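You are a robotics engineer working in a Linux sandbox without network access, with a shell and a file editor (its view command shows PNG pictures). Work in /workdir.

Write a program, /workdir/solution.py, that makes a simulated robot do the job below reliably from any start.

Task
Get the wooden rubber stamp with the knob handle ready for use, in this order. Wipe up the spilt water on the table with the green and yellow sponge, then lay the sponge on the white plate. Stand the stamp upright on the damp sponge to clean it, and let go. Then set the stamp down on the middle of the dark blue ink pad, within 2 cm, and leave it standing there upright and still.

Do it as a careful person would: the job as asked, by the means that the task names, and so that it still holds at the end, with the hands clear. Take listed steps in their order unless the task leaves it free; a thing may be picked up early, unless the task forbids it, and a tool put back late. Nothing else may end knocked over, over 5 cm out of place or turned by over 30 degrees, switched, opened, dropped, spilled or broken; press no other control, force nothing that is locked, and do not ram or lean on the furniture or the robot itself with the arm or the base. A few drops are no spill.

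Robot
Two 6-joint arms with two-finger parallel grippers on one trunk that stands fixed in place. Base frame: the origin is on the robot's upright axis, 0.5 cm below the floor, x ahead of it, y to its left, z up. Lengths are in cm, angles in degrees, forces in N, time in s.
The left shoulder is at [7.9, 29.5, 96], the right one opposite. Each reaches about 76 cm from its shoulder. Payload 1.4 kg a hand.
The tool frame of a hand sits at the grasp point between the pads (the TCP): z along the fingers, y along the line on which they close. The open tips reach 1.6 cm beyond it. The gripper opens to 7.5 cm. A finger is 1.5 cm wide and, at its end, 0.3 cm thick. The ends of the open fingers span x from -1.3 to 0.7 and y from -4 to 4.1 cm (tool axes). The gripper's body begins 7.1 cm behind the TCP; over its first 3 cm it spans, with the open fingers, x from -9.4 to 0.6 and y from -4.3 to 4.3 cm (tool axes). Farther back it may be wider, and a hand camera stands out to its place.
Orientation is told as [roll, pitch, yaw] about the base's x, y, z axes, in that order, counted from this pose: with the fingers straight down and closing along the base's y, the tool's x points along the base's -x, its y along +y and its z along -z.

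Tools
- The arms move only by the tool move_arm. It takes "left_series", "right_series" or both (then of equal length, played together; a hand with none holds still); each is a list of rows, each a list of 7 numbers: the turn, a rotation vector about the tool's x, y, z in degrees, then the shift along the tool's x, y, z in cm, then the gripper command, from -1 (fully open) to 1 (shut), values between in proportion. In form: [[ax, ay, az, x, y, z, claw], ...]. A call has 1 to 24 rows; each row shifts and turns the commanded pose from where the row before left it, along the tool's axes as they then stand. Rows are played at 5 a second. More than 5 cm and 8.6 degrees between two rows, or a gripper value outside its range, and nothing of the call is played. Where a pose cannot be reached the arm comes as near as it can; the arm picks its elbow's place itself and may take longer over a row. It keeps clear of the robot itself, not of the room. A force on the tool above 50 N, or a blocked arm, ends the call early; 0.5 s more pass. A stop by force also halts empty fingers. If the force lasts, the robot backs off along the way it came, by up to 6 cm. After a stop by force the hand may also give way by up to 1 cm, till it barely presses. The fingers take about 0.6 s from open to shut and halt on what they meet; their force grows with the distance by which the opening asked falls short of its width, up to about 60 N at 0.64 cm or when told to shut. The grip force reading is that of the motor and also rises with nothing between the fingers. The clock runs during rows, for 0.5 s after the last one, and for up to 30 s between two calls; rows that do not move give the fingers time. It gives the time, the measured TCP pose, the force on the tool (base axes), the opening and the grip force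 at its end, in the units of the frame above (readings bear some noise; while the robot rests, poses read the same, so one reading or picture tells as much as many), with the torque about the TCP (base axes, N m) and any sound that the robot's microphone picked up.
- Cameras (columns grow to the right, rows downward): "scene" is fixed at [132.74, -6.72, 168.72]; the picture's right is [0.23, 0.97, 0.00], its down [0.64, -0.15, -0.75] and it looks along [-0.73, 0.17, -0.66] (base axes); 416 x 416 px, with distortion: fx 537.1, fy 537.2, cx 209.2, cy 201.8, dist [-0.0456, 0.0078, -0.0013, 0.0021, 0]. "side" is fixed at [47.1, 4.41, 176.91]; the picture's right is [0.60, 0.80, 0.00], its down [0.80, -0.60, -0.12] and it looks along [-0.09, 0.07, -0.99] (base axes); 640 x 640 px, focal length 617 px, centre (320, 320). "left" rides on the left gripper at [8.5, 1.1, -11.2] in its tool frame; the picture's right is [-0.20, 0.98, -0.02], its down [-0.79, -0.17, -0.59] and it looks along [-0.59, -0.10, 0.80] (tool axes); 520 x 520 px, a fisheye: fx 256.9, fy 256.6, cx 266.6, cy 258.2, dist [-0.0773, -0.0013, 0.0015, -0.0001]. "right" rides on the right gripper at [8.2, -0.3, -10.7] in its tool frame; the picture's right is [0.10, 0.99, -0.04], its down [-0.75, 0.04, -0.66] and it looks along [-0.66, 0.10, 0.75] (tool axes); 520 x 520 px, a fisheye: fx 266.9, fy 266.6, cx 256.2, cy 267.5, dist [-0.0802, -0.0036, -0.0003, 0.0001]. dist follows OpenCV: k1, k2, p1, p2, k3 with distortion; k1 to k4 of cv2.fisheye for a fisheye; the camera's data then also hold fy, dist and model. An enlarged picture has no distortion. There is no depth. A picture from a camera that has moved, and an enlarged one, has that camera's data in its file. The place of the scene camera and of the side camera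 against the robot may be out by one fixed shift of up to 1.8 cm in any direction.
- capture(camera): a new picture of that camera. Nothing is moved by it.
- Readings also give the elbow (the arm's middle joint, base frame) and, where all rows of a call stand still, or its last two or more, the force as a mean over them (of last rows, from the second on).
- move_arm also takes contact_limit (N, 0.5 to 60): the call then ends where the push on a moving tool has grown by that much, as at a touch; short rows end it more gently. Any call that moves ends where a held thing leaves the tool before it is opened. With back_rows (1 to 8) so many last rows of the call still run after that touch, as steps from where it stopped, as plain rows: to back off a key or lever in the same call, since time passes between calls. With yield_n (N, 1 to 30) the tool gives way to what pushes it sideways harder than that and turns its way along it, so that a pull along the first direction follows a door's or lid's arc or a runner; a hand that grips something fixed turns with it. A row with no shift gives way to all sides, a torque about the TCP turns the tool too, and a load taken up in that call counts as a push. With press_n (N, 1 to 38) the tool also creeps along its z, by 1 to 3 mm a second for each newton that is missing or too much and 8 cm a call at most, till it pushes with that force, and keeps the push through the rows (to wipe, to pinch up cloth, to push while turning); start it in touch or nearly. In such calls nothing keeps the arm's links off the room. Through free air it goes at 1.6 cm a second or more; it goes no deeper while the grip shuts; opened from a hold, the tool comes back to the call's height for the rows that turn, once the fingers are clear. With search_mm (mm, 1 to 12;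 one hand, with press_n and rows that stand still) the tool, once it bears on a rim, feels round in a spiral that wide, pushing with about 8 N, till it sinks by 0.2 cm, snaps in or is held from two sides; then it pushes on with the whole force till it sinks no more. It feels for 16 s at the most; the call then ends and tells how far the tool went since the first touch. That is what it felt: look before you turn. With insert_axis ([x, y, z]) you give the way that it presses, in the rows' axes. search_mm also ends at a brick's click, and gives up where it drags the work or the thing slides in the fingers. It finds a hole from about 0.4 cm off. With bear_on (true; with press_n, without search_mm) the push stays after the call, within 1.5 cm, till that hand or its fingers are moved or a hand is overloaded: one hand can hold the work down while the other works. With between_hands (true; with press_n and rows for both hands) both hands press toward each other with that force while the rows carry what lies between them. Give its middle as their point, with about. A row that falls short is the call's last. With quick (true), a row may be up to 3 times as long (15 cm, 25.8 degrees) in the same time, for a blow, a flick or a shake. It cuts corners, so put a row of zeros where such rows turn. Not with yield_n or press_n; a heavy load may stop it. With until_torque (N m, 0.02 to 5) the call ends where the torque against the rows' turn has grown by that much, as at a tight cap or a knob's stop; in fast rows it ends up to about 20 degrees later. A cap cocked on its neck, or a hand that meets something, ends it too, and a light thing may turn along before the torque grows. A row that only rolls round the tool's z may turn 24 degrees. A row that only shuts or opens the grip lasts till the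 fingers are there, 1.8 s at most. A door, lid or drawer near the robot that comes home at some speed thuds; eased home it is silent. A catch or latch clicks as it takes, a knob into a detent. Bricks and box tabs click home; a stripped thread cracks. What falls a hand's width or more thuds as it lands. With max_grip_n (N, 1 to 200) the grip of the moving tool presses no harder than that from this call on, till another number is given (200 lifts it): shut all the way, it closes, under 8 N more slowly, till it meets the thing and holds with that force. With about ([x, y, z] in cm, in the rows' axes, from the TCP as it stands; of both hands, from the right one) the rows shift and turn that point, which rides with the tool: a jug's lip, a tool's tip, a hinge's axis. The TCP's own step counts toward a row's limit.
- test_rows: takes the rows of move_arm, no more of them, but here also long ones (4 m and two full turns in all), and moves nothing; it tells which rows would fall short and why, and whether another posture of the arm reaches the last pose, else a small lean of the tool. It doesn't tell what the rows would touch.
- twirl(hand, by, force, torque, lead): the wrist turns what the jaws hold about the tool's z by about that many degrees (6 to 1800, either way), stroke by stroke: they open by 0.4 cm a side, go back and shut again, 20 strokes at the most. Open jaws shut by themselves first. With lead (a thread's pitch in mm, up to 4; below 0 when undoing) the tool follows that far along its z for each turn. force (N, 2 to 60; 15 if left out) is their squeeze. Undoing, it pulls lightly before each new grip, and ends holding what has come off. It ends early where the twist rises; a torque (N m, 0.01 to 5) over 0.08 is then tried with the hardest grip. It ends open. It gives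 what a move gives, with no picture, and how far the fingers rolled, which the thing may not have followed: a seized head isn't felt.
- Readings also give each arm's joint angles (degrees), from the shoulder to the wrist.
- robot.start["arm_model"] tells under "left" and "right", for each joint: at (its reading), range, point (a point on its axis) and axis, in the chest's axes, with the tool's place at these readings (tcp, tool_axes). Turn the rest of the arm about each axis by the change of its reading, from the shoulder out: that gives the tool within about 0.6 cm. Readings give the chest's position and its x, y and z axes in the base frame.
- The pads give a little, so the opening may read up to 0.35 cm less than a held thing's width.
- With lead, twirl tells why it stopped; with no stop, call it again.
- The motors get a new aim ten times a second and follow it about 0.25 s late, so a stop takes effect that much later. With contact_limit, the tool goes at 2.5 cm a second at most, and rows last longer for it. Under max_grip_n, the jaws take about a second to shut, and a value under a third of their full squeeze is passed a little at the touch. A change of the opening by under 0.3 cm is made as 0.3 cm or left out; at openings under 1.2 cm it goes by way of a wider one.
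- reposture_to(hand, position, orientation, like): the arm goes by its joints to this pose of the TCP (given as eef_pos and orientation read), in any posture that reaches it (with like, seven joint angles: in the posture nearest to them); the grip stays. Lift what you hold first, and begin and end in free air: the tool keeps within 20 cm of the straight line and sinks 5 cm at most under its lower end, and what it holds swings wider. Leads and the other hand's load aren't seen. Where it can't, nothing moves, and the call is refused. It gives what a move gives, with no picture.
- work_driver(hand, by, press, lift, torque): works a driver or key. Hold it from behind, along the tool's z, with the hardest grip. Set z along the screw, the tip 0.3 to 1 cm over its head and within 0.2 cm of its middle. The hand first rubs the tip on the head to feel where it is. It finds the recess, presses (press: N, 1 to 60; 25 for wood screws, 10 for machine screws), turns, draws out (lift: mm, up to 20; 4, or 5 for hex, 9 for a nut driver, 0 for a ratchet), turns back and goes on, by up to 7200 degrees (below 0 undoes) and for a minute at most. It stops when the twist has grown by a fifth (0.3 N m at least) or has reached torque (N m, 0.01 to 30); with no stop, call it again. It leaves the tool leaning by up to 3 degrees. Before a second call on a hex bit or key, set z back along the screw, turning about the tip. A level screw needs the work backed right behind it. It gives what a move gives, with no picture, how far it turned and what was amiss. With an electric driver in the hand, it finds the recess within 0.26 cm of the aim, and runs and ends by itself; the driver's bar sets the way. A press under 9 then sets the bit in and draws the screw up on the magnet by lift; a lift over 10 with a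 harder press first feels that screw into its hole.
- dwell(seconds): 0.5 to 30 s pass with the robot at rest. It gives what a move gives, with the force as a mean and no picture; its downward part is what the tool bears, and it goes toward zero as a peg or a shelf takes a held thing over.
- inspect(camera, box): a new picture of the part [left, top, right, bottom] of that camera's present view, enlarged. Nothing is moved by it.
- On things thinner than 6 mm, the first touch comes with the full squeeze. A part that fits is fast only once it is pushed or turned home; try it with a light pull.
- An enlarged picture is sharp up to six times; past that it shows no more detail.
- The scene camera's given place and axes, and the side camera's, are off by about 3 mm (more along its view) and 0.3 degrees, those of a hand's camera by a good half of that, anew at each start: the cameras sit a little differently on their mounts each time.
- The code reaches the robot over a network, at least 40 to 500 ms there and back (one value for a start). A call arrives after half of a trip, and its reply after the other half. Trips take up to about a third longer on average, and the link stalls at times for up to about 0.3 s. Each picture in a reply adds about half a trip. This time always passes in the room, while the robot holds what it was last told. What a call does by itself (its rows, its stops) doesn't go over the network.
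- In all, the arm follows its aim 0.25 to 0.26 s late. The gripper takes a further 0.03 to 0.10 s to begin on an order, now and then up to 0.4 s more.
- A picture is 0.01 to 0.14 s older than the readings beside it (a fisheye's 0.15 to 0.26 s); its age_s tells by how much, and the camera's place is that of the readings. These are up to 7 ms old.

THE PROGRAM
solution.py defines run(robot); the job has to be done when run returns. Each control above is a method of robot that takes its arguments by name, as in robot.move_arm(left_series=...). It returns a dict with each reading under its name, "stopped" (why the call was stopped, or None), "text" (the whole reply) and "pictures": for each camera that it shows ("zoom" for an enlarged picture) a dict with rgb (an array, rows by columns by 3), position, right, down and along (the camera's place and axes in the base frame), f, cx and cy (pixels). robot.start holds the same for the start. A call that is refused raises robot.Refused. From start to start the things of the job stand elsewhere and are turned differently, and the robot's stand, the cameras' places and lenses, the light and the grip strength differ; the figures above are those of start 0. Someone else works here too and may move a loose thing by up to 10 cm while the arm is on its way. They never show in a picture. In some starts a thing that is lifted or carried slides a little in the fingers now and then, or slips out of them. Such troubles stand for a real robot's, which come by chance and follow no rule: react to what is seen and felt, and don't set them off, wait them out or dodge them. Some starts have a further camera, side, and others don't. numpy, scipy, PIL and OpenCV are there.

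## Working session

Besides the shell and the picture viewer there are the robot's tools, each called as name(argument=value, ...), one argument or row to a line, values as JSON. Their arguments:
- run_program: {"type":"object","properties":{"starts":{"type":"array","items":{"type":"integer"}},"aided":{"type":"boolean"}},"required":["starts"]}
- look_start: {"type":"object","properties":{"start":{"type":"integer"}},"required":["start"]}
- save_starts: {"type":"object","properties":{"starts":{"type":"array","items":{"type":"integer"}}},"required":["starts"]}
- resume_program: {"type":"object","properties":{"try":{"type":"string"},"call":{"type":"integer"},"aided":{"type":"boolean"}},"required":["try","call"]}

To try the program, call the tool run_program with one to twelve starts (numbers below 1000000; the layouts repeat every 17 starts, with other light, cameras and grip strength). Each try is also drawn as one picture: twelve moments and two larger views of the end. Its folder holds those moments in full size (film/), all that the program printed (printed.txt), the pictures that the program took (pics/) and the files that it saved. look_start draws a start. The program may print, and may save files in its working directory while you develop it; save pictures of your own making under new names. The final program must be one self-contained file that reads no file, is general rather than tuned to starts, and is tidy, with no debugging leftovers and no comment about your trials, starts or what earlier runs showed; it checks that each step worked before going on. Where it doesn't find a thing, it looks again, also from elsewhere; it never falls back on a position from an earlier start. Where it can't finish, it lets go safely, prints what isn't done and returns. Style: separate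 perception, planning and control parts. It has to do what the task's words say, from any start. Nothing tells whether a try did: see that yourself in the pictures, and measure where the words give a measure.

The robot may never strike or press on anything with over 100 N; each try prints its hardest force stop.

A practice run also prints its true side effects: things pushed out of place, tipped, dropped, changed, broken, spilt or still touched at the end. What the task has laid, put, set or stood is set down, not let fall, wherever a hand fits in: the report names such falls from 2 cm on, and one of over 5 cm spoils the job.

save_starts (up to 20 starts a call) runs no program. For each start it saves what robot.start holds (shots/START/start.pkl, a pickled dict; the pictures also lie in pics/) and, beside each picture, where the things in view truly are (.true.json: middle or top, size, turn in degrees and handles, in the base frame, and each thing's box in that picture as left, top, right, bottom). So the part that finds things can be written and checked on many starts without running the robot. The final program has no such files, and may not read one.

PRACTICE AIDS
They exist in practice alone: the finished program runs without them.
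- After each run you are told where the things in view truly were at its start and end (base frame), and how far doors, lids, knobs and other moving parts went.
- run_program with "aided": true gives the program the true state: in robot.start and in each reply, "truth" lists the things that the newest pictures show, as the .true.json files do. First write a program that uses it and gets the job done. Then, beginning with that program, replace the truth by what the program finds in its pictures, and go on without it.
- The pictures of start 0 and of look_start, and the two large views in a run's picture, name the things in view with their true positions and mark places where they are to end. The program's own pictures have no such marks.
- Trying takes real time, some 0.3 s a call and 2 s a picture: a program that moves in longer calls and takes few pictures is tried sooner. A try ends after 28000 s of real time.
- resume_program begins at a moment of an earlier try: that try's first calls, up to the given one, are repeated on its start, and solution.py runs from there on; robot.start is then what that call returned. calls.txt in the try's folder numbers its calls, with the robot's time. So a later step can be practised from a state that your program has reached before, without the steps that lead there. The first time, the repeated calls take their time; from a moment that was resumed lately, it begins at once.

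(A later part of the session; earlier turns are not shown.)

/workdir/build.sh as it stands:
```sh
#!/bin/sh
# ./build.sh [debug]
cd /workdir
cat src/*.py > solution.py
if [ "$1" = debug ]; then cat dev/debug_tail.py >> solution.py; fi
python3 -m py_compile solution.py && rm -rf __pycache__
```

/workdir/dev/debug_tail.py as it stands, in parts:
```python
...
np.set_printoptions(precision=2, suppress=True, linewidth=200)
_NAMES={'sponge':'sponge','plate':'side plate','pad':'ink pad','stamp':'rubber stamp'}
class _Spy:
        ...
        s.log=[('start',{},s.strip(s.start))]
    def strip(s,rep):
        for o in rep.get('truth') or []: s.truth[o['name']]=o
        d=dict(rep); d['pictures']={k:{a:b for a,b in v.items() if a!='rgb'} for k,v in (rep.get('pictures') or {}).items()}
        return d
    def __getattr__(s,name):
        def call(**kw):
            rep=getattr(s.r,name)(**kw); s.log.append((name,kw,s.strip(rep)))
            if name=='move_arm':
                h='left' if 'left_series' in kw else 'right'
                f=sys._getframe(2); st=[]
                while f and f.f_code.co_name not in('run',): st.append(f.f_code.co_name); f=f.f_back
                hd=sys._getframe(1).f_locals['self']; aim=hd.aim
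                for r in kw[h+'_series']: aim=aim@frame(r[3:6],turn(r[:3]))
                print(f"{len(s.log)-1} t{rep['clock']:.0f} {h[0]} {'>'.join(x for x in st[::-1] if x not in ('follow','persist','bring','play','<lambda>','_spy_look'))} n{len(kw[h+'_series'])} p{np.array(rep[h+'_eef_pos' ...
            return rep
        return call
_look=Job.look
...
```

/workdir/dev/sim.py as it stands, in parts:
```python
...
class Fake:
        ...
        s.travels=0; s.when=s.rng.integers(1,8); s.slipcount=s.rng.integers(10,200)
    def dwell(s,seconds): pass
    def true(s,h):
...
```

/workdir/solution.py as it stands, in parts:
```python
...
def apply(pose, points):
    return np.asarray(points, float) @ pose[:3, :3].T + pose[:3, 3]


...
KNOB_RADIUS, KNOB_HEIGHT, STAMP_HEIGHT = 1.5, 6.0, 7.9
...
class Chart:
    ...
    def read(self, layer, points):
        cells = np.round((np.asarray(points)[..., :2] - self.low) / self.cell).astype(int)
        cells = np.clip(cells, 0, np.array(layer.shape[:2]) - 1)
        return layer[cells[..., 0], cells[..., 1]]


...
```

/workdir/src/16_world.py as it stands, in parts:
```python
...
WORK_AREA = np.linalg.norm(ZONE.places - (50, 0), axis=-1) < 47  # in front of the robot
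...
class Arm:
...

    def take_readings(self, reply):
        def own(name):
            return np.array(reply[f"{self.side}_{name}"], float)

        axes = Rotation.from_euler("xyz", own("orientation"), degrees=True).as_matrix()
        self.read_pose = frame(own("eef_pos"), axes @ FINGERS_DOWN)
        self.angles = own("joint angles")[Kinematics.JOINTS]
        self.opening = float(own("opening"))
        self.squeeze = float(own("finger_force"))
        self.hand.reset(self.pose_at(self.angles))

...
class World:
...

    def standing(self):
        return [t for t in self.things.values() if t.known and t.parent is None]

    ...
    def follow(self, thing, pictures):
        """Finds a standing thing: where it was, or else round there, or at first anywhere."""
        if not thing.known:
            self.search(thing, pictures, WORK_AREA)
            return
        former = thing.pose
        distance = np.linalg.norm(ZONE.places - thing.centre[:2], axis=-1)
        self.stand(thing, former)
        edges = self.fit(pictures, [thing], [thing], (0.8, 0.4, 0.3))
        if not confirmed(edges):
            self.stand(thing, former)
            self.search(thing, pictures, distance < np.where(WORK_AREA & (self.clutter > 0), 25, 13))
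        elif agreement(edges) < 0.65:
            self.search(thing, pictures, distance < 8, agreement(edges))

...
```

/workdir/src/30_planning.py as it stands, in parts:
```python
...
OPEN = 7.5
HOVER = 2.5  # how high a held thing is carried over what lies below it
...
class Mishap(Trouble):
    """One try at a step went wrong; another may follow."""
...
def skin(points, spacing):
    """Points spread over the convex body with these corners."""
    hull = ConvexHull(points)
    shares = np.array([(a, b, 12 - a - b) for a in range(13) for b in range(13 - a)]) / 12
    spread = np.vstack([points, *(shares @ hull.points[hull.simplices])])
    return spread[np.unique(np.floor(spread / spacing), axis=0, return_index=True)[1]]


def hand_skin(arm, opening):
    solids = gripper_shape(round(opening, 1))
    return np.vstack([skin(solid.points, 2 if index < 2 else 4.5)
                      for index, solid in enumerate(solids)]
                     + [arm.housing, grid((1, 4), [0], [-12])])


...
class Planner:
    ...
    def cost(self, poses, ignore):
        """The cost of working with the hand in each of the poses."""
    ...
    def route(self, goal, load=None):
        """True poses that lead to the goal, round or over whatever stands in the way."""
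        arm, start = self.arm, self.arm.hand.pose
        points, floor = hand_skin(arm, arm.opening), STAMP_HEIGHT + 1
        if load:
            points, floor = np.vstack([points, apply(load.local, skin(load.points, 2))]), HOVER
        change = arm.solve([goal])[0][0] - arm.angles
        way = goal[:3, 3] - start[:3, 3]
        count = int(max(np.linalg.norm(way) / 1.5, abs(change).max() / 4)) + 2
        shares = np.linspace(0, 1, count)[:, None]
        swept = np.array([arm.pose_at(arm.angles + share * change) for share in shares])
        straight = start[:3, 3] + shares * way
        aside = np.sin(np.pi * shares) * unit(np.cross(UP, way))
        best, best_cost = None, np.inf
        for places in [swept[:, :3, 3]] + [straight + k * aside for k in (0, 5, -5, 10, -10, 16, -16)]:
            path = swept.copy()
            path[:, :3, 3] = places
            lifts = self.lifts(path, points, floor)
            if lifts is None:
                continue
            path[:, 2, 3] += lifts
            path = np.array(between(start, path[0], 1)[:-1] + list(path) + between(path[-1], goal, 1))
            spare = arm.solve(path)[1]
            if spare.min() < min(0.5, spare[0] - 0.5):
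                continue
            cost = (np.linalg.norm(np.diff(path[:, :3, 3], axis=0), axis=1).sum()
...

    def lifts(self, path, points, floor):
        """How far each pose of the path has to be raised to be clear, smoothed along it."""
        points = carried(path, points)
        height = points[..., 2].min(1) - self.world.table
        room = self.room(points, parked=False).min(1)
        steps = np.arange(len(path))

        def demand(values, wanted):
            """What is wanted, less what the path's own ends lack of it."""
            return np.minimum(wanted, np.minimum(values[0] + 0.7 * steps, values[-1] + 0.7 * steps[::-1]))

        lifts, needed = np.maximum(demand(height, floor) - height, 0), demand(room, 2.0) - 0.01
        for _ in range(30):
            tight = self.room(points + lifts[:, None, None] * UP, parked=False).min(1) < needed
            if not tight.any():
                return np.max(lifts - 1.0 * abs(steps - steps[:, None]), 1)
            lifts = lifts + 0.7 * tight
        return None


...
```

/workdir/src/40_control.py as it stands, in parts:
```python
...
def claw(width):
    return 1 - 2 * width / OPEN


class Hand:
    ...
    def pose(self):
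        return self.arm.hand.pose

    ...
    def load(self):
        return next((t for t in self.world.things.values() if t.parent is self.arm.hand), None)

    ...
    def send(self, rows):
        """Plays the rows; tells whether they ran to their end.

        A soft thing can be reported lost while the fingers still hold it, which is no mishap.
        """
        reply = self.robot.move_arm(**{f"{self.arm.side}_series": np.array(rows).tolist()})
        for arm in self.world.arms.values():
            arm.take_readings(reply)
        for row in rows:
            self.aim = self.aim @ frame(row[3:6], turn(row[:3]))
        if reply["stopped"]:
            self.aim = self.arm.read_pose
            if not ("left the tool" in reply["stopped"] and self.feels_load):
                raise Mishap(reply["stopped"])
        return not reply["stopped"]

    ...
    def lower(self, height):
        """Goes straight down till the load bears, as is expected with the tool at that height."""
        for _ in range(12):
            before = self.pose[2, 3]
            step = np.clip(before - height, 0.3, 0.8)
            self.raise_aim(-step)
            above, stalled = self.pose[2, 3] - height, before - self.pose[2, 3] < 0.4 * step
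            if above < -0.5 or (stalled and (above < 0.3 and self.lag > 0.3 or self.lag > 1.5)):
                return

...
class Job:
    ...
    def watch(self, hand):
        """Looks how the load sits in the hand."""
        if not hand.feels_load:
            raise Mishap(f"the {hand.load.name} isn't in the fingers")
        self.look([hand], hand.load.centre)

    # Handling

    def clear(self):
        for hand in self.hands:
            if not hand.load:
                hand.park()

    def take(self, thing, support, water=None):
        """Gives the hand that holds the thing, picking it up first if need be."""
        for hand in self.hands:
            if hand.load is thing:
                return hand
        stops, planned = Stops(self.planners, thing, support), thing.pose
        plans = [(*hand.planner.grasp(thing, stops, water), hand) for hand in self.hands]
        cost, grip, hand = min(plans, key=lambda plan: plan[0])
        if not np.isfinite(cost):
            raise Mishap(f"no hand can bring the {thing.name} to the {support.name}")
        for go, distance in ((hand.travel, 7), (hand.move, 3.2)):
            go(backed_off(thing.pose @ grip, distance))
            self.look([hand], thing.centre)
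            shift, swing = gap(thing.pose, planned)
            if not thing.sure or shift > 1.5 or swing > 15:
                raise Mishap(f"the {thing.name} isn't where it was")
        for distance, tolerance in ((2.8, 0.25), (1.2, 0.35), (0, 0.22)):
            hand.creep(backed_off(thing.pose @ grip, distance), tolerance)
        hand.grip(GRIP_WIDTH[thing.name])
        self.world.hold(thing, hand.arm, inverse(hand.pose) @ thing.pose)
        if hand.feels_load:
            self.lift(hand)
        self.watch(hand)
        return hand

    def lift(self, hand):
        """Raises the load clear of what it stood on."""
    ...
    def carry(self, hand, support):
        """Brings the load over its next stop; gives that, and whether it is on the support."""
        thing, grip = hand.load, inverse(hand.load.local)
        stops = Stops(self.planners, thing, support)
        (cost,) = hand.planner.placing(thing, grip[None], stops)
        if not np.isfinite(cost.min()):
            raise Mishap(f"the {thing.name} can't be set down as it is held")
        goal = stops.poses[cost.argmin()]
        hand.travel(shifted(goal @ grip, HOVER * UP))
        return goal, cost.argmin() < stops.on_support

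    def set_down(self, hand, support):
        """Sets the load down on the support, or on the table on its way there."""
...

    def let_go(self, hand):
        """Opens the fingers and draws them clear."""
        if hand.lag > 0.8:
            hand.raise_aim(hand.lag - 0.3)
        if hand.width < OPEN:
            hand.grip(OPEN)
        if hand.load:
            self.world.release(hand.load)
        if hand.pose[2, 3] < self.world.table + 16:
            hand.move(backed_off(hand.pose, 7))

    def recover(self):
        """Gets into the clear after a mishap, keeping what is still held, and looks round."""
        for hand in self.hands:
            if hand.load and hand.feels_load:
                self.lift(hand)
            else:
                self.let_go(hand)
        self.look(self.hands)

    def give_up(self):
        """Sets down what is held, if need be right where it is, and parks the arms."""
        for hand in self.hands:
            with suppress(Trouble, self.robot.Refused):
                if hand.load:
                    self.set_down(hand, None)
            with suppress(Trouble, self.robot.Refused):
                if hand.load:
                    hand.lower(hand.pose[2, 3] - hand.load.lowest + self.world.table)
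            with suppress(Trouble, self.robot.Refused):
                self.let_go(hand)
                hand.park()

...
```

```bash
cd /workdir && python3 - <<'E'
def sub(f,a,b,n=1):
    s=open(f).read(); assert s.count(a)>=1 and (n==0 or s.count(a)==n),(f,a,s.count(a)); open(f,'w').write(s.replace(a,b))
f='src/16_world.py'
sub(f,'distance < np.where(WORK_AREA & (self.clutter > 0), 25, 13)','(distance < 13) | (WORK_AREA & (self.clutter > 0))')
sub(f,'''    def standing(self):''','''    def take_readings(self, reply):
        for arm in self.arms.values():
            arm.take_readings(reply)

    def standing(self):''')
f='src/30_planning.py'
sub(f,'''        points, floor = hand_skin(arm, arm.opening), STAMP_HEIGHT + 1
        if load:
            points, floor = np.vstack([points, apply(load.local, skin(load.points, 2))]), HOVER
''','''        points = hand_skin(arm, arm.opening)
        if load:
            points = np.vstack([points, apply(load.local, skin(load.points, 2))])
''')
sub(f,'lifts = self.lifts(path, points, floor)','lifts = self.lifts(path, points, load)')
sub(f,'''    def lifts(self, path, points, floor):
        """How far each pose of the path has to be raised to be clear, smoothed along it."""
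''','''    def lifts(self, path, points, load):
        """How far to raise each pose of the path: an empty hand stays high, a load just clear."""
''')
sub(f,'''        lifts, needed = np.maximum(demand(height, floor) - height, 0), demand(room, 2.0) - 0.01
''','''        lifts = demand(height, HOVER if load else np.maximum(height, STAMP_HEIGHT + 1)) - height
        lifts[[0, -1]] = 0
        needed = demand(room, 2.0) - 0.01
''')
f='src/40_control.py'
sub(f,'''        for arm in self.world.arms.values():
            arm.take_readings(reply)
''','''        self.world.take_readings(reply)
''')
sub(f,'''            if not ("left the tool" in reply["stopped"] and self.feels_load):
                raise Mishap(reply["stopped"])
''','''            if "left the tool" not in reply["stopped"]:
                raise Mishap(reply["stopped"])
        if self.load and self.width < OPEN and not self.feels_load:
            raise Mishap(f"the {self.load.name} has slipped")
''')
sub(f,'''        for _ in range(12):
            before''','''        for _ in range(20):
            before''')
sub(f,'''        if hand.feels_load:
            self.lift(hand)
        self.watch(hand)
''','''        if not hand.feels_load:
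            raise Mishap(f"the fingers have missed the {thing.name}")
        self.lift(hand)
        self.watch(hand)
''')
sub(f,'''        if not hand.feels_load:
            raise Mishap(f"the {hand.load.name} isn't in the fingers")
''','')
sub(f,'''        if not np.isfinite(cost.min()):
            raise Mishap(f"the {thing.name} can't be set down as it is held")
''','''        if not np.isfinite(cost.min()):
            self.put_aside(hand, here=support is None)
            raise Mishap(f"the {thing.name} can't be brought on as it was held")
''')
sub(f,'''    def let_go(self, hand):''','''    def put_aside(self, hand, here=False):
        """Sets the load down on a free part of the table, or else by feel right where it is."""
        with suppress(Mishap):
            if not here:
                self.set_down(hand, None)
        if hand.load:
            hand.lower(self.world.table + 2.2)
            self.let_go(hand)

    def let_go(self, hand):''')
sub(f,'''        """Gets into the clear after a mishap, keeping what is still held, and looks round."""
''','''        """Gets into the clear after a mishap, keeping what is still held, and looks round."""
        self.world.take_readings(self.robot.dwell(seconds=0.5))
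''')
sub(f,'''        """Sets down what is held, if need be right where it is, and parks the arms."""
        for hand in self.hands:
            with suppress(Trouble, self.robot.Refused):
                if hand.load:
                    self.set_down(hand, None)
            with suppress(Trouble, self.robot.Refused):
                if hand.load:
                    hand.lower(hand.pose[2, 3] - hand.load.lowest + self.world.table)
''','''        """Sets down what is held and parks the arms."""
        for hand in self.hands:
            with suppress(Trouble, self.robot.Refused):
                if hand.load:
                    self.put_aside(hand)
''')
f='dev/debug_tail.py'
sub(f,'''            rep=getattr(s.r,name)(**kw);''','''            if name=='move_arm' and _DROPTEST: s.drop(kw)
            rep=getattr(s.r,name)(**kw);''')
sub(f,'''    def strip(s,rep):''','''    def drop(s,kw):
        f=sys._getframe(2); hd=f.f_locals['self']; st=[]
        while f: st.append(f.f_code.co_name); f=f.f_back
        if not hd.load or 'travel' not in st: return
        if 'rng' not in s.__dict__:
            s.rng=np.random.default_rng(int(s.r.start['pictures']['scene']['rgb'].sum())); s.due={'sponge':s.rng.integers(2,60),'stamp':s.rng.integers(3,50)}
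        rows=list(kw.values())[0]; n=hd.load.name; k=s.due[n]; s.due[n]-=len(rows)
        if 0<=k<len(rows):
            k=max(0,min(k,len(rows)-4)); print('DROPTEST',n,'row',k,'of',len(rows))
            for r in rows[k:k+3]: r[6]=claw(7.2 if n=='sponge' else 3.8)
    def strip(s,rep):''')
sub(f,"_NAMES={","_DROPTEST=False\n_NAMES={")
sub('build.sh','''if [ "$1" = debug ]; then cat dev/debug_tail.py >> solution.py; fi''','''if [ "$1" = debug ]; then cat dev/debug_tail.py >> solution.py; fi
if [ "$1" = drop ]; then sed s/^_DROPTEST=False/_DROPTEST=True/ dev/debug_tail.py >> solution.py; fi''')
sub('dev/sim.py','''    def dwell(s,seconds): pass''','''    def dwell(s,seconds): return s.last''')
sub('dev/sim.py','''        return rep
''','''        s.last=rep; return rep
''')
E
cd dev; export OMP_NUM_THREADS=1; (python3 sim.py slip 1 0 2 4 6 8 15 > /tmp/a.txt 2>&1 &) ; python3 sim.py move 2 1 3 5 7 9 11 15 2>&1 | cut -c1-220; sleep 10; cut -c1-220 /tmp/a.txt
```

```text
1 move plate[ 59. -12.] move pad[73. 21.] move sponge[29.  9.] move stamp[43. 20.] l+spo0 -0@0.0 r+spo28 -28@0.6 r+sta45 -45@3.8 l+sta60 -60@1.4 | room 1.3 top 5 calls 77 cpu 10 | ok
3 move plate[ 63. -20.] move pad[72. 11.] move sponge[41.  5.] move stamp[50. 35.] r+spo35 -35@0.6 l+sta0 -0@0.0 r+sta38 -38@3.8 r+sta38 -38@0.0 l+sta60 -60@1.4 | room 1.1 top 5 calls 92 cpu 13 | ok
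5 move plate[ 49. -13.] move pad[62. 14.] move sponge[24. -1.] move stamp[53. 21.] r+spo28 -28@0.6 l+sta38 -38@3.8 l+sta38 -38@1.4 | room 1.5 top 5 calls 59 cpu 9 | ok
7 move plate[ 42. -26.] move pad[44. 12.] move sponge[38. -2.] move stamp[33. 19.] r+spo35 -35@0.6 r+sta30 -30@3.8 r+sta30 -30@1.4 | room -0.3 top 5 calls 61 cpu 9 | ok
9 move plate[ 62. -12.] move pad[60. 19.] move sponge[51.  7.] move stamp[48. 32.] l+spo20 -20@0.0 r+spo35 -35@0.6 l+sta20 -20@0.0 r+sta38 -38@3.8 l+sta65 -65@1.4 | room 1.3 top 5 calls 91 cpu 11 | ok
11 move plate[ 55. -10.] move pad[60. 13.] move sponge[37. -6.] move stamp[48. 22.] l+spo10 -10@0.0 r+spo28 -28@0.6 l+sta50 -50@3.8 l+sta50 -50@1.4 | room 0.3 top 5 calls 74 cpu 9 | ok
15 move plate[29. -7.] move pad[ 54. -10.] move sponge[61.  4.] move stamp[ 75. -13.] l+spo40 -40@0.6 r+sta60 -60@3.8 r+sta20 -20@1.4 | room 1.0 top 5 calls 61 cpu 8 | ok
0 l+spo10 slip180[35.  9.] l+spo0 -0@0.0 l+spo45 -45@0.6 l+sta50 -50@3.8 l+sta50 -50@1.4 | room 0.6 top 7 calls 92 cpu 12 | the sponge has slipped; ok
2 r+spo28 slip180[35. 17.] l+spo0 -0@0.0 r+spo20 -20@0.6 l+sta20 -20@0.0 r+sta30 -30@3.8 l+sta65 -65@1.4 | room 1.3 top 5 calls 108 cpu 15 | the sponge has slipped; ok
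4 l+spo0 slip0[44. 17.] r+spo35 -35@0.6 l+sta20 -20@0.0 r+sta30 -30@3.8 r+sta60 -60@1.4 | room 1.2 top 5 calls 87 cpu 12 | the sponge has slipped; ok
6 l+spo0 slip180[25. 10.] l+spo0 -0@0.0 r+spo10 -10@0.6 r+sta50 -50@3.8 r+sta45 -45@1.4 | room 1.4 top 5 calls 93 cpu 12 | the sponge has slipped; ok
8 r+spo20 slip180[33. 15.] r+spo28 -28@0.6 l+sta45 -45@3.8 r+sta45 -45@1.4 | room 1.3 top 5 calls 77 cpu 10 | the sponge has slipped; ok
15 l+spo28 slip0[60. 27.] l+spo28 -28@0.6 r+sta55 -55@3.8 r+sta10 -10@1.4 | room 0.2 top 5 calls 77 cpu 10 | the sponge has slipped; ok
```

```bash
cd /workdir && cat build.sh && wc -l src/* && cat src/00_head* src/10_geometry* src/12_shapes* src/13_kinematics*
```

```text
#!/bin/sh
# ./build.sh [debug]
cd /workdir
cat src/*.py > solution.py
if [ "$1" = debug ]; then cat dev/debug_tail.py >> solution.py; fi
if [ "$1" = drop ]; then sed s/^_DROPTEST=False/_DROPTEST=True/ dev/debug_tail.py >> solution.py; fi
python3 -m py_compile solution.py && rm -rf __pycache__
   19 src/00_head.py
   78 src/10_geometry.py
  113 src/12_shapes.py
   68 src/13_kinematics.py
  320 src/14_pictures.py
  436 src/16_world.py
  324 src/30_planning.py
  445 src/40_control.py
 1803 total
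"""Wipe up the water, lay the sponge on the plate, clean the stamp on it and ink it.

Lengths are in cm and angles in degrees. Poses are 4 x 4 matrices in the base frame.

Perception finds the things by colour and fits their outlines in all cameras at once, which
also tells where the hand truly is. Planning picks hands, grasps and paths that are within
reach and clear. Control carries them out, looking again before and after every step.
"""

from contextlib import suppress
from functools import lru_cache
from itertools import product

import cv2
import numpy as np
from scipy.spatial import ConvexHull
from scipy.spatial.transform import Rotation


# ----------------------------------------------------------------------------
# Geometry
# ----------------------------------------------------------------------------

UP = np.array([0.0, 0.0, 1.0])


def unit(v):
    return v / np.maximum(np.linalg.norm(v, axis=-1, keepdims=True), 1e-12)


def frame(position=(0, 0, 0), axes=None):
    """A 4 x 4 pose."""
    pose = np.eye(4)
    pose[:3, 3] = position
    if axes is not None:
        pose[:3, :3] = axes
    return pose


def inverse(pose):
    return frame(-pose[:3, :3].T @ pose[:3, 3], pose[:3, :3].T)


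def apply(pose, points):
    return np.asarray(points, float) @ pose[:3, :3].T + pose[:3, 3]


def shifted(pose, shift):
    return frame(pose[:3, 3] + shift, pose[:3, :3])


def turn(vector):
    """The rotation matrix of a rotation vector in degrees."""
    return cv2.Rodrigues(np.radians(np.asarray(vector, float)))[0]


def turn_vector(axes):
    return Rotation.from_matrix(axes).as_rotvec(degrees=True)


def turn_onto(a, b):
    """The least rotation that takes direction a to direction b."""
    axis = np.cross(a, b)
    return turn(unit(axis) * np.degrees(np.arctan2(np.linalg.norm(axis), np.dot(a, b))))


def level(position, yaw):
    return frame(position, turn([0, 0, yaw]))


def yaw_of(pose):
    return np.degrees(np.arctan2(pose[1, 0], pose[0, 0]))


def tilt_of(pose):
    return np.degrees(np.arccos(np.clip(pose[2, 2], -1, 1)))


def wrap(angle, period=360.0):
    return (angle + period / 2) % period - period / 2


def gap(a, b):
    """Distance and angle between two poses."""
    return (np.linalg.norm(a[:3, 3] - b[:3, 3]),
            np.linalg.norm(turn_vector(a[:3, :3].T @ b[:3, :3])))


def between(a, b, step=3.0, angle=6.0):
    """Poses on the straight way from a (left out) to b."""
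    distance, swing = gap(a, b)
    count = max(1, int(np.ceil(max(distance / step, swing / angle))))
    vector = turn_vector(a[:3, :3].T @ b[:3, :3])
    return [frame(a[:3, 3] + s * (b[:3, 3] - a[:3, 3]), a[:3, :3] @ turn(s * vector))
            for s in np.arange(1, count + 1) / count]


class Solid:
    """A convex body."""

    def __init__(self, *rings, colour=None):
        hull = ConvexHull(np.vstack(rings))
        self.points = hull.points[hull.vertices]
        self.faces = np.unique(hull.equations.round(5), axis=0)
        self.colour = colour

    def distance(self, points):
        """A lower bound on the points' distance from the body; below 0 inside."""
        return (points @ self.faces[:, :3].T + self.faces[:, 3]).max(-1)

    def hides(self, eye, points, margin):
        """Which of the points the body, grown by margin, hides from the eye."""
        start = self.faces[:, :3] @ eye + self.faces[:, 3] - margin
        slope = (points - eye) @ self.faces[:, :3].T + 1e-9
        crossing = -start / slope
        enters = np.where(slope < 0, crossing, 0).max(1)
        leaves = np.where(slope > 0, crossing, 1).min(1)
        return enters < leaves

    def outline(self, eye, spacing):
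        """Points along the outline seen from the eye, with its direction at each."""
        along = unit(self.points.mean(0) - eye)
        rays = (self.points - eye) @ turn_onto(along, UP).T
        flat = rays[:, :2] / rays[:, 2:]
        corners = self.points[cv2.convexHull(np.float32(1e3 * flat), returnPoints=False)[:, 0]]
        sides = np.roll(corners, -1, 0) - corners
        ends = np.r_[0, np.cumsum(np.linalg.norm(sides, axis=1))]
        marks = np.arange(spacing / 2, ends[-1], spacing)
        side = np.searchsorted(ends, marks) - 1
        direction = unit(sides[side])
        return corners[side] + direction * (marks - ends[side])[:, None], direction


def ring(radius, z, count=16):
    angles = np.arange(count) * 2 * np.pi / count
    return np.column_stack([radius * np.cos(angles), radius * np.sin(angles), np.full(count, z)])


def rounded(length, width, radius, z):
    """The rim of a rectangle with round corners."""
    arc = ring(radius, z, 12)[:4] + [length / 2 - radius, width / 2 - radius, 0]
    return np.vstack([arc * [a, b, 1] for a, b in product((1, -1), repeat=2)])


def grid(xs, ys, zs):
    return np.array(list(product(xs, ys, zs)), float)


# ----------------------------------------------------------------------------
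# Shapes. A thing's frame sits in the middle of its underside, x along its length.
# ----------------------------------------------------------------------------

SPONGE_SIZE = np.array([9.5, 6.5, 3.2])
PAD_HEIGHT = 1.4
PLATE_RADIUS, PLATE_HEIGHT, PLATE_WELL = 8.6, 1.95, 0.6
KNOB_RADIUS, KNOB_HEIGHT, STAMP_HEIGHT = 1.5, 6.0, 7.9
TABLE_HEIGHT = 76.0  # nominal; it is measured at each start

SHAPES = {
    "sponge": [
        Solid(rounded(9.5, 6.5, 0.9, 2.45), rounded(9.5, 6.5, 0.9, 3.0),
              rounded(9.2, 6.2, 0.8, 3.2), colour="green"),
        Solid(rounded(9.2, 6.2, 0.8, 0), rounded(9.5, 6.5, 0.9, 0.2),
              rounded(9.5, 6.5, 0.9, 2.45), colour="yellow")],
    "plate": [
        Solid(ring(5, 0), ring(PLATE_RADIUS, PLATE_HEIGHT - 0.1, 72), colour="white")],
    "pad": [
        Solid(rounded(9.5, 6.5, 0.2, 0), rounded(10, 7, 0.3, 0.3), rounded(10, 7, 0.3, 0.8),
              rounded(8.8, 5.8, 0.1, PAD_HEIGHT), colour="navy")],
    "stamp": [
        Solid(rounded(5, 2.6, 0.05, 0), rounded(5.4, 3, 0.15, 0.55), rounded(5.4, 3, 0.15, 2.05),
              colour="brown"),
        Solid(ring(0.8, 2.2), ring(0.6, 4.1), colour="dark"),
        Solid(ring(0.6, 4.1), ring(KNOB_RADIUS, KNOB_HEIGHT), ring(1.3, 7.4),
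              [[0, 0, STAMP_HEIGHT]], colour="dark")],
}

# The ways in which a thing can lie, as a turn from its proper stance, which comes first.
STANCES = {
    "sponge": [(0, 0, 0), (180, 0, 0)],
    "plate": [(0, 0, 0)],
    "pad": [(0, 0, 0)],
    "stamp": [(0, 0, 0), (90, 0, 0), (-90, 0, 0), (0, 100, 0), (0, -100, 0)],
}

SHELF = np.array([[-10, -43, 79.5], [15, 43, 85.0]])  # the robot's plate that carries the arms
HAND_BOXES = [((-1.5, -4.5, -4), (1, 4.5, 1.6)), ((-9.6, -7.3, -11), (1, 7.3, -3.5)),
              ((0, -2, -14), (11, 2, -9.5))]  # fingers, body and camera, in the tool frame
TRUNK = [Solid(grid(*SHELF.T)), Solid(grid((-9, -2), (-3.5, 3.5), (85, 150)))]


@lru_cache(None)
def gripper_shape(opening):
    """The fingers' ends, their roots, the body and the motor, in the tool frame."""
    h = opening / 2
    knuckle = grid((-6, 0.6), (h, h + 2), [-3.5])
    end = np.vstack([grid((-0.9, 0.6), (h, h + 0.35), [1.6]), knuckle])
    root = np.vstack([grid((-9.4, 0.6), (h, h + 3.5), (-4.7, -7)), knuckle])
    return [Solid(end), Solid(end * [1, -1, 1]), Solid(root), Solid(root * [1, -1, 1]),
            Solid(grid((-9.6, 0.6), (-4.5, 4.5), (-5.7, -10.5))),
            Solid(grid((-7.6, -1.2), (-3.2, 3.2), (-10, -21)))]


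def link_shape(a, b, radius):
    """A prism round the line from a to b."""
    way = unit(b - a)
    rim = ring(radius, 0, 8) @ turn_onto(UP, way).T
    return Solid(rim + a - 0.7 * radius * way, rim + b + 0.7 * radius * way)


def angle_about(axis, a, b):
    """Signed angles from a to b about axis, for stacks of vectors."""
    return np.degrees(np.arctan2(np.sum(axis * np.cross(a, b), -1), np.sum(a * b, -1)))


class Kinematics:
    """An arm with an upright first joint, three parallel ones and a two-joint wrist."""

    JOINTS = [0, 1, 3, 4, 5, 6]

    def __init__(self, model, chest):
        self.at = np.array(model["at"])[self.JOINTS]
        self.limits = np.array(model["range"])[self.JOINTS]
        self.points = apply(chest, np.array(model["point"])[self.JOINTS])
        self.axes = unit(np.array(model["axis"])[self.JOINTS] @ chest[:3, :3].T)
        tool_axes = Rotation.from_matrix(np.transpose(model["tool_axes"])).as_matrix()
        self.tool = chest @ frame(model["tcp"], tool_axes)
        self.base = self.points[0]
        crossing = self.points[5] + self.axes[5] * (
            (self.points[4] - self.points[5]) @ self.axes[5])
        self.crossing = apply(inverse(self.tool), crossing)
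        self.outward = np.cross(self.axes[1], UP)
        plane = np.column_stack([self.outward, UP]) @ [1, 1j]
        self.links = np.diff((np.vstack([self.points[:4], crossing]) - self.base) @ plane)

    def forward(self, angles):
        """The tool's pose, and the joints' places and axes."""
        moved, places, axes = np.eye(4), [], []
        for point, axis, change in zip(self.points, self.axes, angles - self.at):
            places.append(apply(moved, point))
            axes.append(moved[:3, :3] @ axis)
            spin = turn(axis * change)
            moved = moved @ frame(point - spin @ point, spin)
        return moved @ self.tool, np.array(places), np.array(axes)

    def solve(self, poses, offsets):
        """Joint readings for a stack of poses, and the degrees left to the nearest limit."""
        spin = poses[:, :3, :3] @ self.tool[:3, :3].T
        crossing = poses[:, :3, 3] + poses[:, :3, :3] @ self.crossing - self.base
        outward = unit(crossing * [1, 1, 0])
        pitch_axis = np.cross(UP, outward)
        roll_axis = spin @ self.axes[5]
        side = np.sign(np.cross(self.axes[1], self.axes[5]) @ self.axes[4])
        yaw_axis = side * unit(np.cross(pitch_axis, roll_axis))
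        pitch = wrap(angle_about(pitch_axis, outward, yaw_axis)
                     - angle_about(self.axes[1], self.outward, self.axes[4]))
        root, upper, fore, hand = self.links
        wrist = (np.sum(crossing * outward, 1) + 1j * crossing[:, 2]
                 - root - hand * np.exp(-1j * np.radians(pitch)))
        cosine = (abs(wrist) ** 2 - abs(upper) ** 2 - abs(fore) ** 2) / (2 * abs(upper * fore))
        bend = np.exp(-1j * np.arccos(np.clip(cosine, -1, 1)))
        shoulder = -np.angle(wrist / (abs(upper) + abs(fore) * bend) / upper, deg=True)
        elbow = -np.angle(bend * upper / fore, deg=True)
        angles = self.at - offsets + np.column_stack([
            angle_about(self.axes[0], self.outward, outward),
            shoulder,
            elbow,
            pitch - shoulder - elbow,
            angle_about(yaw_axis, pitch_axis, roll_axis)
            - angle_about(self.axes[4], self.axes[1], self.axes[5]),
            angle_about(roll_axis, yaw_axis, spin @ self.axes[4])])
        middle = self.limits.mean(1)
        angles = middle + wrap(angles - middle)
        spare = np.minimum(angles - self.limits[:, 0], self.limits[:, 1] - angles).min(1)
        straight = np.where(cosine < 1, -np.angle(bend, deg=True), 100 * (1 - cosine))
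        return angles, np.minimum(spare, (straight - 20) / 2)
```

```bash
cd /workdir && cat src/14_pictures*
```

```text
# ----------------------------------------------------------------------------
# Perception: pictures and colours
# ----------------------------------------------------------------------------

# A tone is (light, red, blue): logarithms of a colour, taken against the table's colour.
TONE = np.array([[1 / 3, 1 / 3, 1 / 3], [1, -1, 0], [-0.5, -0.5, 1]], np.float32)

# For each colour: the test on a tone, and how the tone changes on entering it.
COLOURS = {
    "green": (lambda light, red, blue: red < -0.25, (-0.2, -1, 0)),
    "yellow": (lambda light, red, blue: (blue < -0.28) & (abs(red - 0.04) < 0.15), (0, 0, -1)),
    "navy": (lambda light, red, blue: (blue > 0.3) & (light < -0.4), (-0.5, 0, 0.7)),
    "brown": (lambda light, red, blue: (red > 0.12) & (red > -0.3 * blue) & (light < -0.15),
              (-0.3, 1.5, -0.3)),
    "dark": (lambda light, red, blue: (light < -0.6) & (red > -0.05), (-1, 0, 0)),
    "white": (lambda light, red, blue: (blue > 0.05) & (light > -0.6), (1.5, 0, 3)),
}


def has_colour(colour, tone):
    return COLOURS[colour][0](*np.moveaxis(tone, -1, 0))


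def blur(image, sigma):
    return cv2.GaussianBlur(np.float32(image), (0, 0), sigma)


def disc(radius):
    return cv2.getStructuringElement(cv2.MORPH_ELLIPSE, (2 * int(round(radius)) + 1,) * 2)


def doubt(shift=0, swing=0, growth=0, lever=(0, 0, 0), axes=np.eye(3)):
    """Columns of likely changes: shift, rotation vector and relative growth.

    The swing is about these axes, through a pivot from which the origin lies at lever.
    """
    columns = np.diag(np.r_[np.ones(3) * shift, 0, 0, 0, growth])
    columns[3:6, 3:6] = axes * swing
    columns[:3, 3:6] = np.cross(np.radians(columns[3:6, 3:6]), lever).T
    return columns[:, columns.any(0)]


class Estimate:
    """An uncertain pose and size, in the base frame or relative to a parent."""

    def __init__(self, pose, spread=doubt(), parent=None):
        self.scale = 1.0
        self.reset(pose, spread, parent)

    def reset(self, pose, spread=doubt(), parent=None):
        self.prior, self.size, self.spread, self.parent = pose, self.scale, spread, parent
        self.local = pose
        self.drift = np.zeros(spread.shape[1])
        self.variance = np.eye(len(self.drift))

    def nudge(self, step):
        self.drift = self.drift + step
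        change = self.spread @ self.drift
        self.local = frame(self.prior[:3, 3] + change[:3], turn(change[3:6]) @ self.prior[:3, :3])
        self.scale = self.size * (1 + change[6])

    @property
    def pose(self):
        return self.parent.pose @ self.local if self.parent else self.local

    @property
    def place(self):
        return self.pose[:3, 3]

    def chain(self):
        return [self] + (self.parent.chain() if self.parent else [])


class Thing(Estimate):
    """One of the job's things.

    known: it has been found; sure: its pose was confirmed, and no picture since is against it.
    """

    def __init__(self, name):
        super().__init__(np.eye(4))
        self.name, self.parts = name, SHAPES[name]
        self.points = np.vstack([part.points for part in self.parts])
        self.middle = UP * (PLATE_WELL if name == "plate" else self.points[:, 2].max()) / 2
        self.known = self.sure = False

    @property
    def centre(self):
        return apply(self.pose, self.middle)

    @property
    def top(self):
        """The middle of the surface on which it bears other things."""
        return self.centre + self.middle

    @property
    def lowest(self):
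        return apply(self.pose, self.points)[:, 2].min()

    def rests_on(self, point, radius):
        """Whether it stands level on that point, its middle within the radius."""
        tilt = tilt_of(self.pose)
        return ((tilt < 10 if self.name == "stamp" else abs(wrap(tilt, 180)) < 10)
                and abs(self.lowest - point[2]) < 1.0
                and np.linalg.norm((self.centre - point)[:2]) < radius)


def camera_pose(data):
    axes = np.column_stack([data["right"], data["down"], data["along"]])
    return frame(data["position"], Rotation.from_matrix(axes).as_matrix())


class Picture:
    """A picture with its lens and the estimate of its camera's pose."""

    def __init__(self, data, camera, wood=None):
        self.rgb = np.float32(data["rgb"])
        self.camera, self.wood = camera, wood
        self.focal = np.array([data["f"], data.get("fy", data["f"])])
        self.centre = np.array([data["cx"], data["cy"]]) - 0.5
        self.fisheye = data.get("model") == "fisheye"
        self.dist = np.asarray(data.get("dist", np.zeros(5)), float)

    @property
    def eye(self):
        return self.camera.place

    def pixels(self, points):
        x, y, z = np.moveaxis(apply(inverse(self.camera.pose), points), -1, 0)
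        if self.fisheye:
            radius = np.maximum(np.hypot(x, y), 1e-9)
            angle = np.arctan2(radius, z)
            gain = angle * np.polyval([*self.dist[3::-1], 1], np.minimum(angle, 1.25) ** 2) / radius
            flat = [x * gain, y * gain]
        else:
            x, y = x / np.maximum(z, 0.1), y / np.maximum(z, 0.1)
            square = np.minimum(x * x + y * y, 1.5)
            k1, k2, p1, p2, k3 = self.dist
            gain = np.polyval([k3, k2, k1, 1], square) + 2 * (p1 * y + p2 * x)
            flat = [x * gain + p2 * square, y * gain + p1 * square]
        return np.stack(flat, -1) * self.focal + self.centre

    def rays(self, pixels):
        """Directions in the camera's axes."""
        flat = (np.reshape(pixels, (-1, 1, 2)) - self.centre) / self.focal
        lens = cv2.fisheye if self.fisheye else cv2
        flat = lens.undistortPoints(flat, np.eye(3), self.dist)[:, 0]
        return unit(np.column_stack([flat, np.ones(len(flat))]))

    def covers(self, pixels):
        size = np.array(self.rgb.shape[1::-1])
        inside = np.all((pixels > 1) & (pixels < size - 2), -1)
        if self.fisheye:
            inside &= np.linalg.norm(pixels - self.centre, axis=-1) < 0.47 * size[0]
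        return inside

    def colours(self, pixels, sigma=0):
        """The colours at a two-dimensional array of pixels."""
        return cv2.remap(blur(self.rgb, sigma) if sigma else self.rgb, np.float32(pixels), None,
                         cv2.INTER_LINEAR, borderMode=cv2.BORDER_REPLICATE)

    def tones(self, colours):
        return np.log((colours + 6) / (self.wood + 6)) @ TONE.T

    def density(self, point):
        """Pixels to a cm at that point."""
        return self.focal[0] / np.linalg.norm(point - self.eye)

    def learn_wood(self, points):
        """Takes the table's colour from points that mostly lie on bare table."""
        pixels = self.pixels(points)
        pixels = pixels[self.covers(pixels)]
        colours = self.colours(pixels[None])[0] if len(pixels) > 20 else self.rgb.reshape(-1, 3)
        colours = colours[colours.sum(1) >= 0.6 * np.percentile(colours.sum(1), 85)]
        blue = np.log(colours + 6) @ TONE[2]
        self.wood = np.median(colours[blue <= np.percentile(blue, 25) + 0.05], 0)


class Chart:
    """A level grid of square cells; rows run along x and columns along y."""

    def __init__(self, low, high, cell):
        self.low, self.cell = np.array(low[:2], float), cell
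        axes = [np.arange(a, b, cell) for a, b in zip(low[:2], high[:2])]
        self.places = np.stack(np.meshgrid(*axes, indexing="ij"), -1)

    def points(self, z):
        return np.dstack([self.places, np.full(self.places.shape[:2], z)])

    def tones(self, picture, z):
        """The picture laid onto the plane at height z, and which cells it covers."""
        points = self.points(z)
        pixels = picture.pixels(points)
        sigma = 0.25 * self.cell * picture.density(points.mean((0, 1)))
        return picture.tones(picture.colours(pixels, sigma)), picture.covers(pixels)

    def read(self, layer, points):
        cells = np.round((np.asarray(points)[..., :2] - self.low) / self.cell).astype(int)
        cells = np.clip(cells, 0, np.array(layer.shape[:2]) - 1)
        return layer[cells[..., 0], cells[..., 1]]


# ----------------------------------------------------------------------------
# Perception: outlines and fitting
# ----------------------------------------------------------------------------

class Edges:
    """The pieces of a thing's outline found in one picture.

    screens are (solid, pose, margin) that may hide it; reach is the search range in cm.
    """

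    def __init__(self, picture, thing, screens, reach):
        self.picture, self.thing = picture, thing
        pose, eye = thing.pose, picture.eye
        self.density = picture.density(pose[:3, 3])
        own_eye = apply(inverse(pose), eye) / thing.scale
        points, normals = [np.zeros((0, 3))], [np.zeros((0, 3))]
        self.whole = self.expected = 0
        for part in thing.parts:
            marks, ways = part.outline(own_eye, 0.3 if thing.name == "stamp" else 0.6)
            places = apply(pose, marks * thing.scale)
            shown = picture.covers(picture.pixels(places))
            for other in thing.parts:
                if other is not part and part.colour != "green":
                    shown &= ~other.hides(own_eye, 2 * marks - own_eye, 0.15)
            self.whole += len(marks)
            # The dark knob shows no edge against the dark robot behind it, either.
            behind = places + 30 * (part.colour == "dark") * unit(places - eye)
            for solid, where, margin in screens:
                back = inverse(where)
                shown &= ~solid.hides(apply(back, eye), apply(back, behind), margin)
            self.expected += shown.sum()
            if shown.any():
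                middle = apply(pose, part.points.mean(0) * thing.scale)
                found, planes = self._search(places[shown], ways[shown] @ pose[:3, :3].T,
                                             middle, part.colour, reach)
                points.append(marks[shown][found])
                normals.append(planes[found])
        self.points, self.normals = np.vstack(points), np.vstack(normals)
        self.noise = np.hypot(0.03, 0.35 / self.density)

    def _search(self, places, ways, middle, colour, reach):
        """Looks across the outline for the edge; gives the planes through it and the eye."""
        picture = self.picture
        pixels = picture.pixels(places)
        along = unit(picture.pixels(places + 0.05 * ways) - pixels)
        out = along[:, ::-1] * [1, -1]
        out *= np.sign(np.sum(out * (pixels - picture.pixels(middle)), 1))[:, None]
        step = max(0.6, self.density / 30)
        count = int(max(reach * self.density, 2.5) / step) + 4
        offsets = np.arange(-count, count + 1) * step
        line = pixels[:, None] + out[:, None] * offsets[:, None]
        colours = np.mean([picture.colours(line + k * step * along[:, None])
                           for k in (-1.5, 0, 1.5)], 0)
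        tones = picture.tones(colours)
        level = tones @ COLOURS[colour][1]
        rise = level[:, 2:-6] - level[:, 6:-2]
        nearness = 1 - 0.4 * abs(offsets[4:-4]) / offsets[-5]
        inside = has_colour(colour, tones)
        best = np.argmax(rise * nearness * inside[:, :-8] * np.where(inside[:, 8:], 0.3, 1), 1)
        rows = np.arange(len(best))
        window = colours[rows[:, None], best[:, None] + np.arange(9)]
        contrast = window[:, 0] - window[:, -1]
        share = (np.einsum("nkc,nc->nk", window - window[:, -1:], contrast)
                 / (np.sum(contrast ** 2, 1)[:, None] + 1))
        edge = pixels + out * (offsets[best] + (share.clip(0, 1).sum(1) - 0.5) * step)[:, None]
        found = ((level[rows, best] - level[rows, best + 8] > 0.2)
                 & inside[rows, best] & picture.covers(edge)
                 & (best > 0) & (best < rise.shape[1] - 1))
        return found, unit(np.cross(picture.rays(edge), picture.rays(edge + along)))

    def misses(self):
        """How far, in cm, the model's outline lies from each edge."""
        view = inverse(self.picture.camera.pose) @ self.thing.pose
        return np.sum(apply(view, self.points * self.thing.scale) * self.normals, 1)

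    def matched(self):
        return int(np.sum(abs(self.misses()) < 0.06 + 2 * self.noise))


def agreement(edges):
    """The share of the outline in view that lies on edges in the pictures."""
    return sum(e.matched() for e in edges) / (sum(e.expected for e in edges) + 8)


def confirmed(edges):
    return bool(agreement(edges) > 0.45 and sum(e.matched() for e in edges) >= 25)


def adjust(edges, nodes, slack):
    """Moves the nodes so that the outlines fit the edges: a robust Gauss-Newton step."""
    edges = [e for e in edges if len(e.points) > 3]
    if not edges or not nodes:
        return
    misses = [e.misses() for e in edges]
    slopes = []
    for node in nodes:
        moves = [node in e.thing.chain() + e.picture.camera.chain() for e in edges]
        for step in 1e-3 * np.eye(len(node.drift)):
            node.nudge(step)
            slopes.append(np.concatenate([1e3 * (e.misses() - old) if moved else 0 * old
                                          for e, old, moved in zip(edges, misses, moves)]))
            node.nudge(-step)
    slopes, misses = np.array(slopes), np.concatenate(misses)
    noise = np.concatenate([np.full(len(e.points), e.noise) for e in edges])
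    drift = np.concatenate([node.drift for node in nodes])
    step = np.zeros(len(drift))
    for width in (slack, slack / 2, slack / 4, slack / 8):
        outlying = (misses + step @ slopes) / (1.5 * noise + width)
        weighted = slopes / ((2 * noise) ** 2 * (1 + outlying ** 2))
        variance = np.linalg.inv(weighted @ slopes.T + np.eye(len(step)))
        step = -variance @ (weighted @ misses + drift)
    first = 0
    for node in nodes:
        own = slice(first, first + len(node.drift))
        node.nudge(step[own])
        node.variance, first = variance[own, own], own.stop
```

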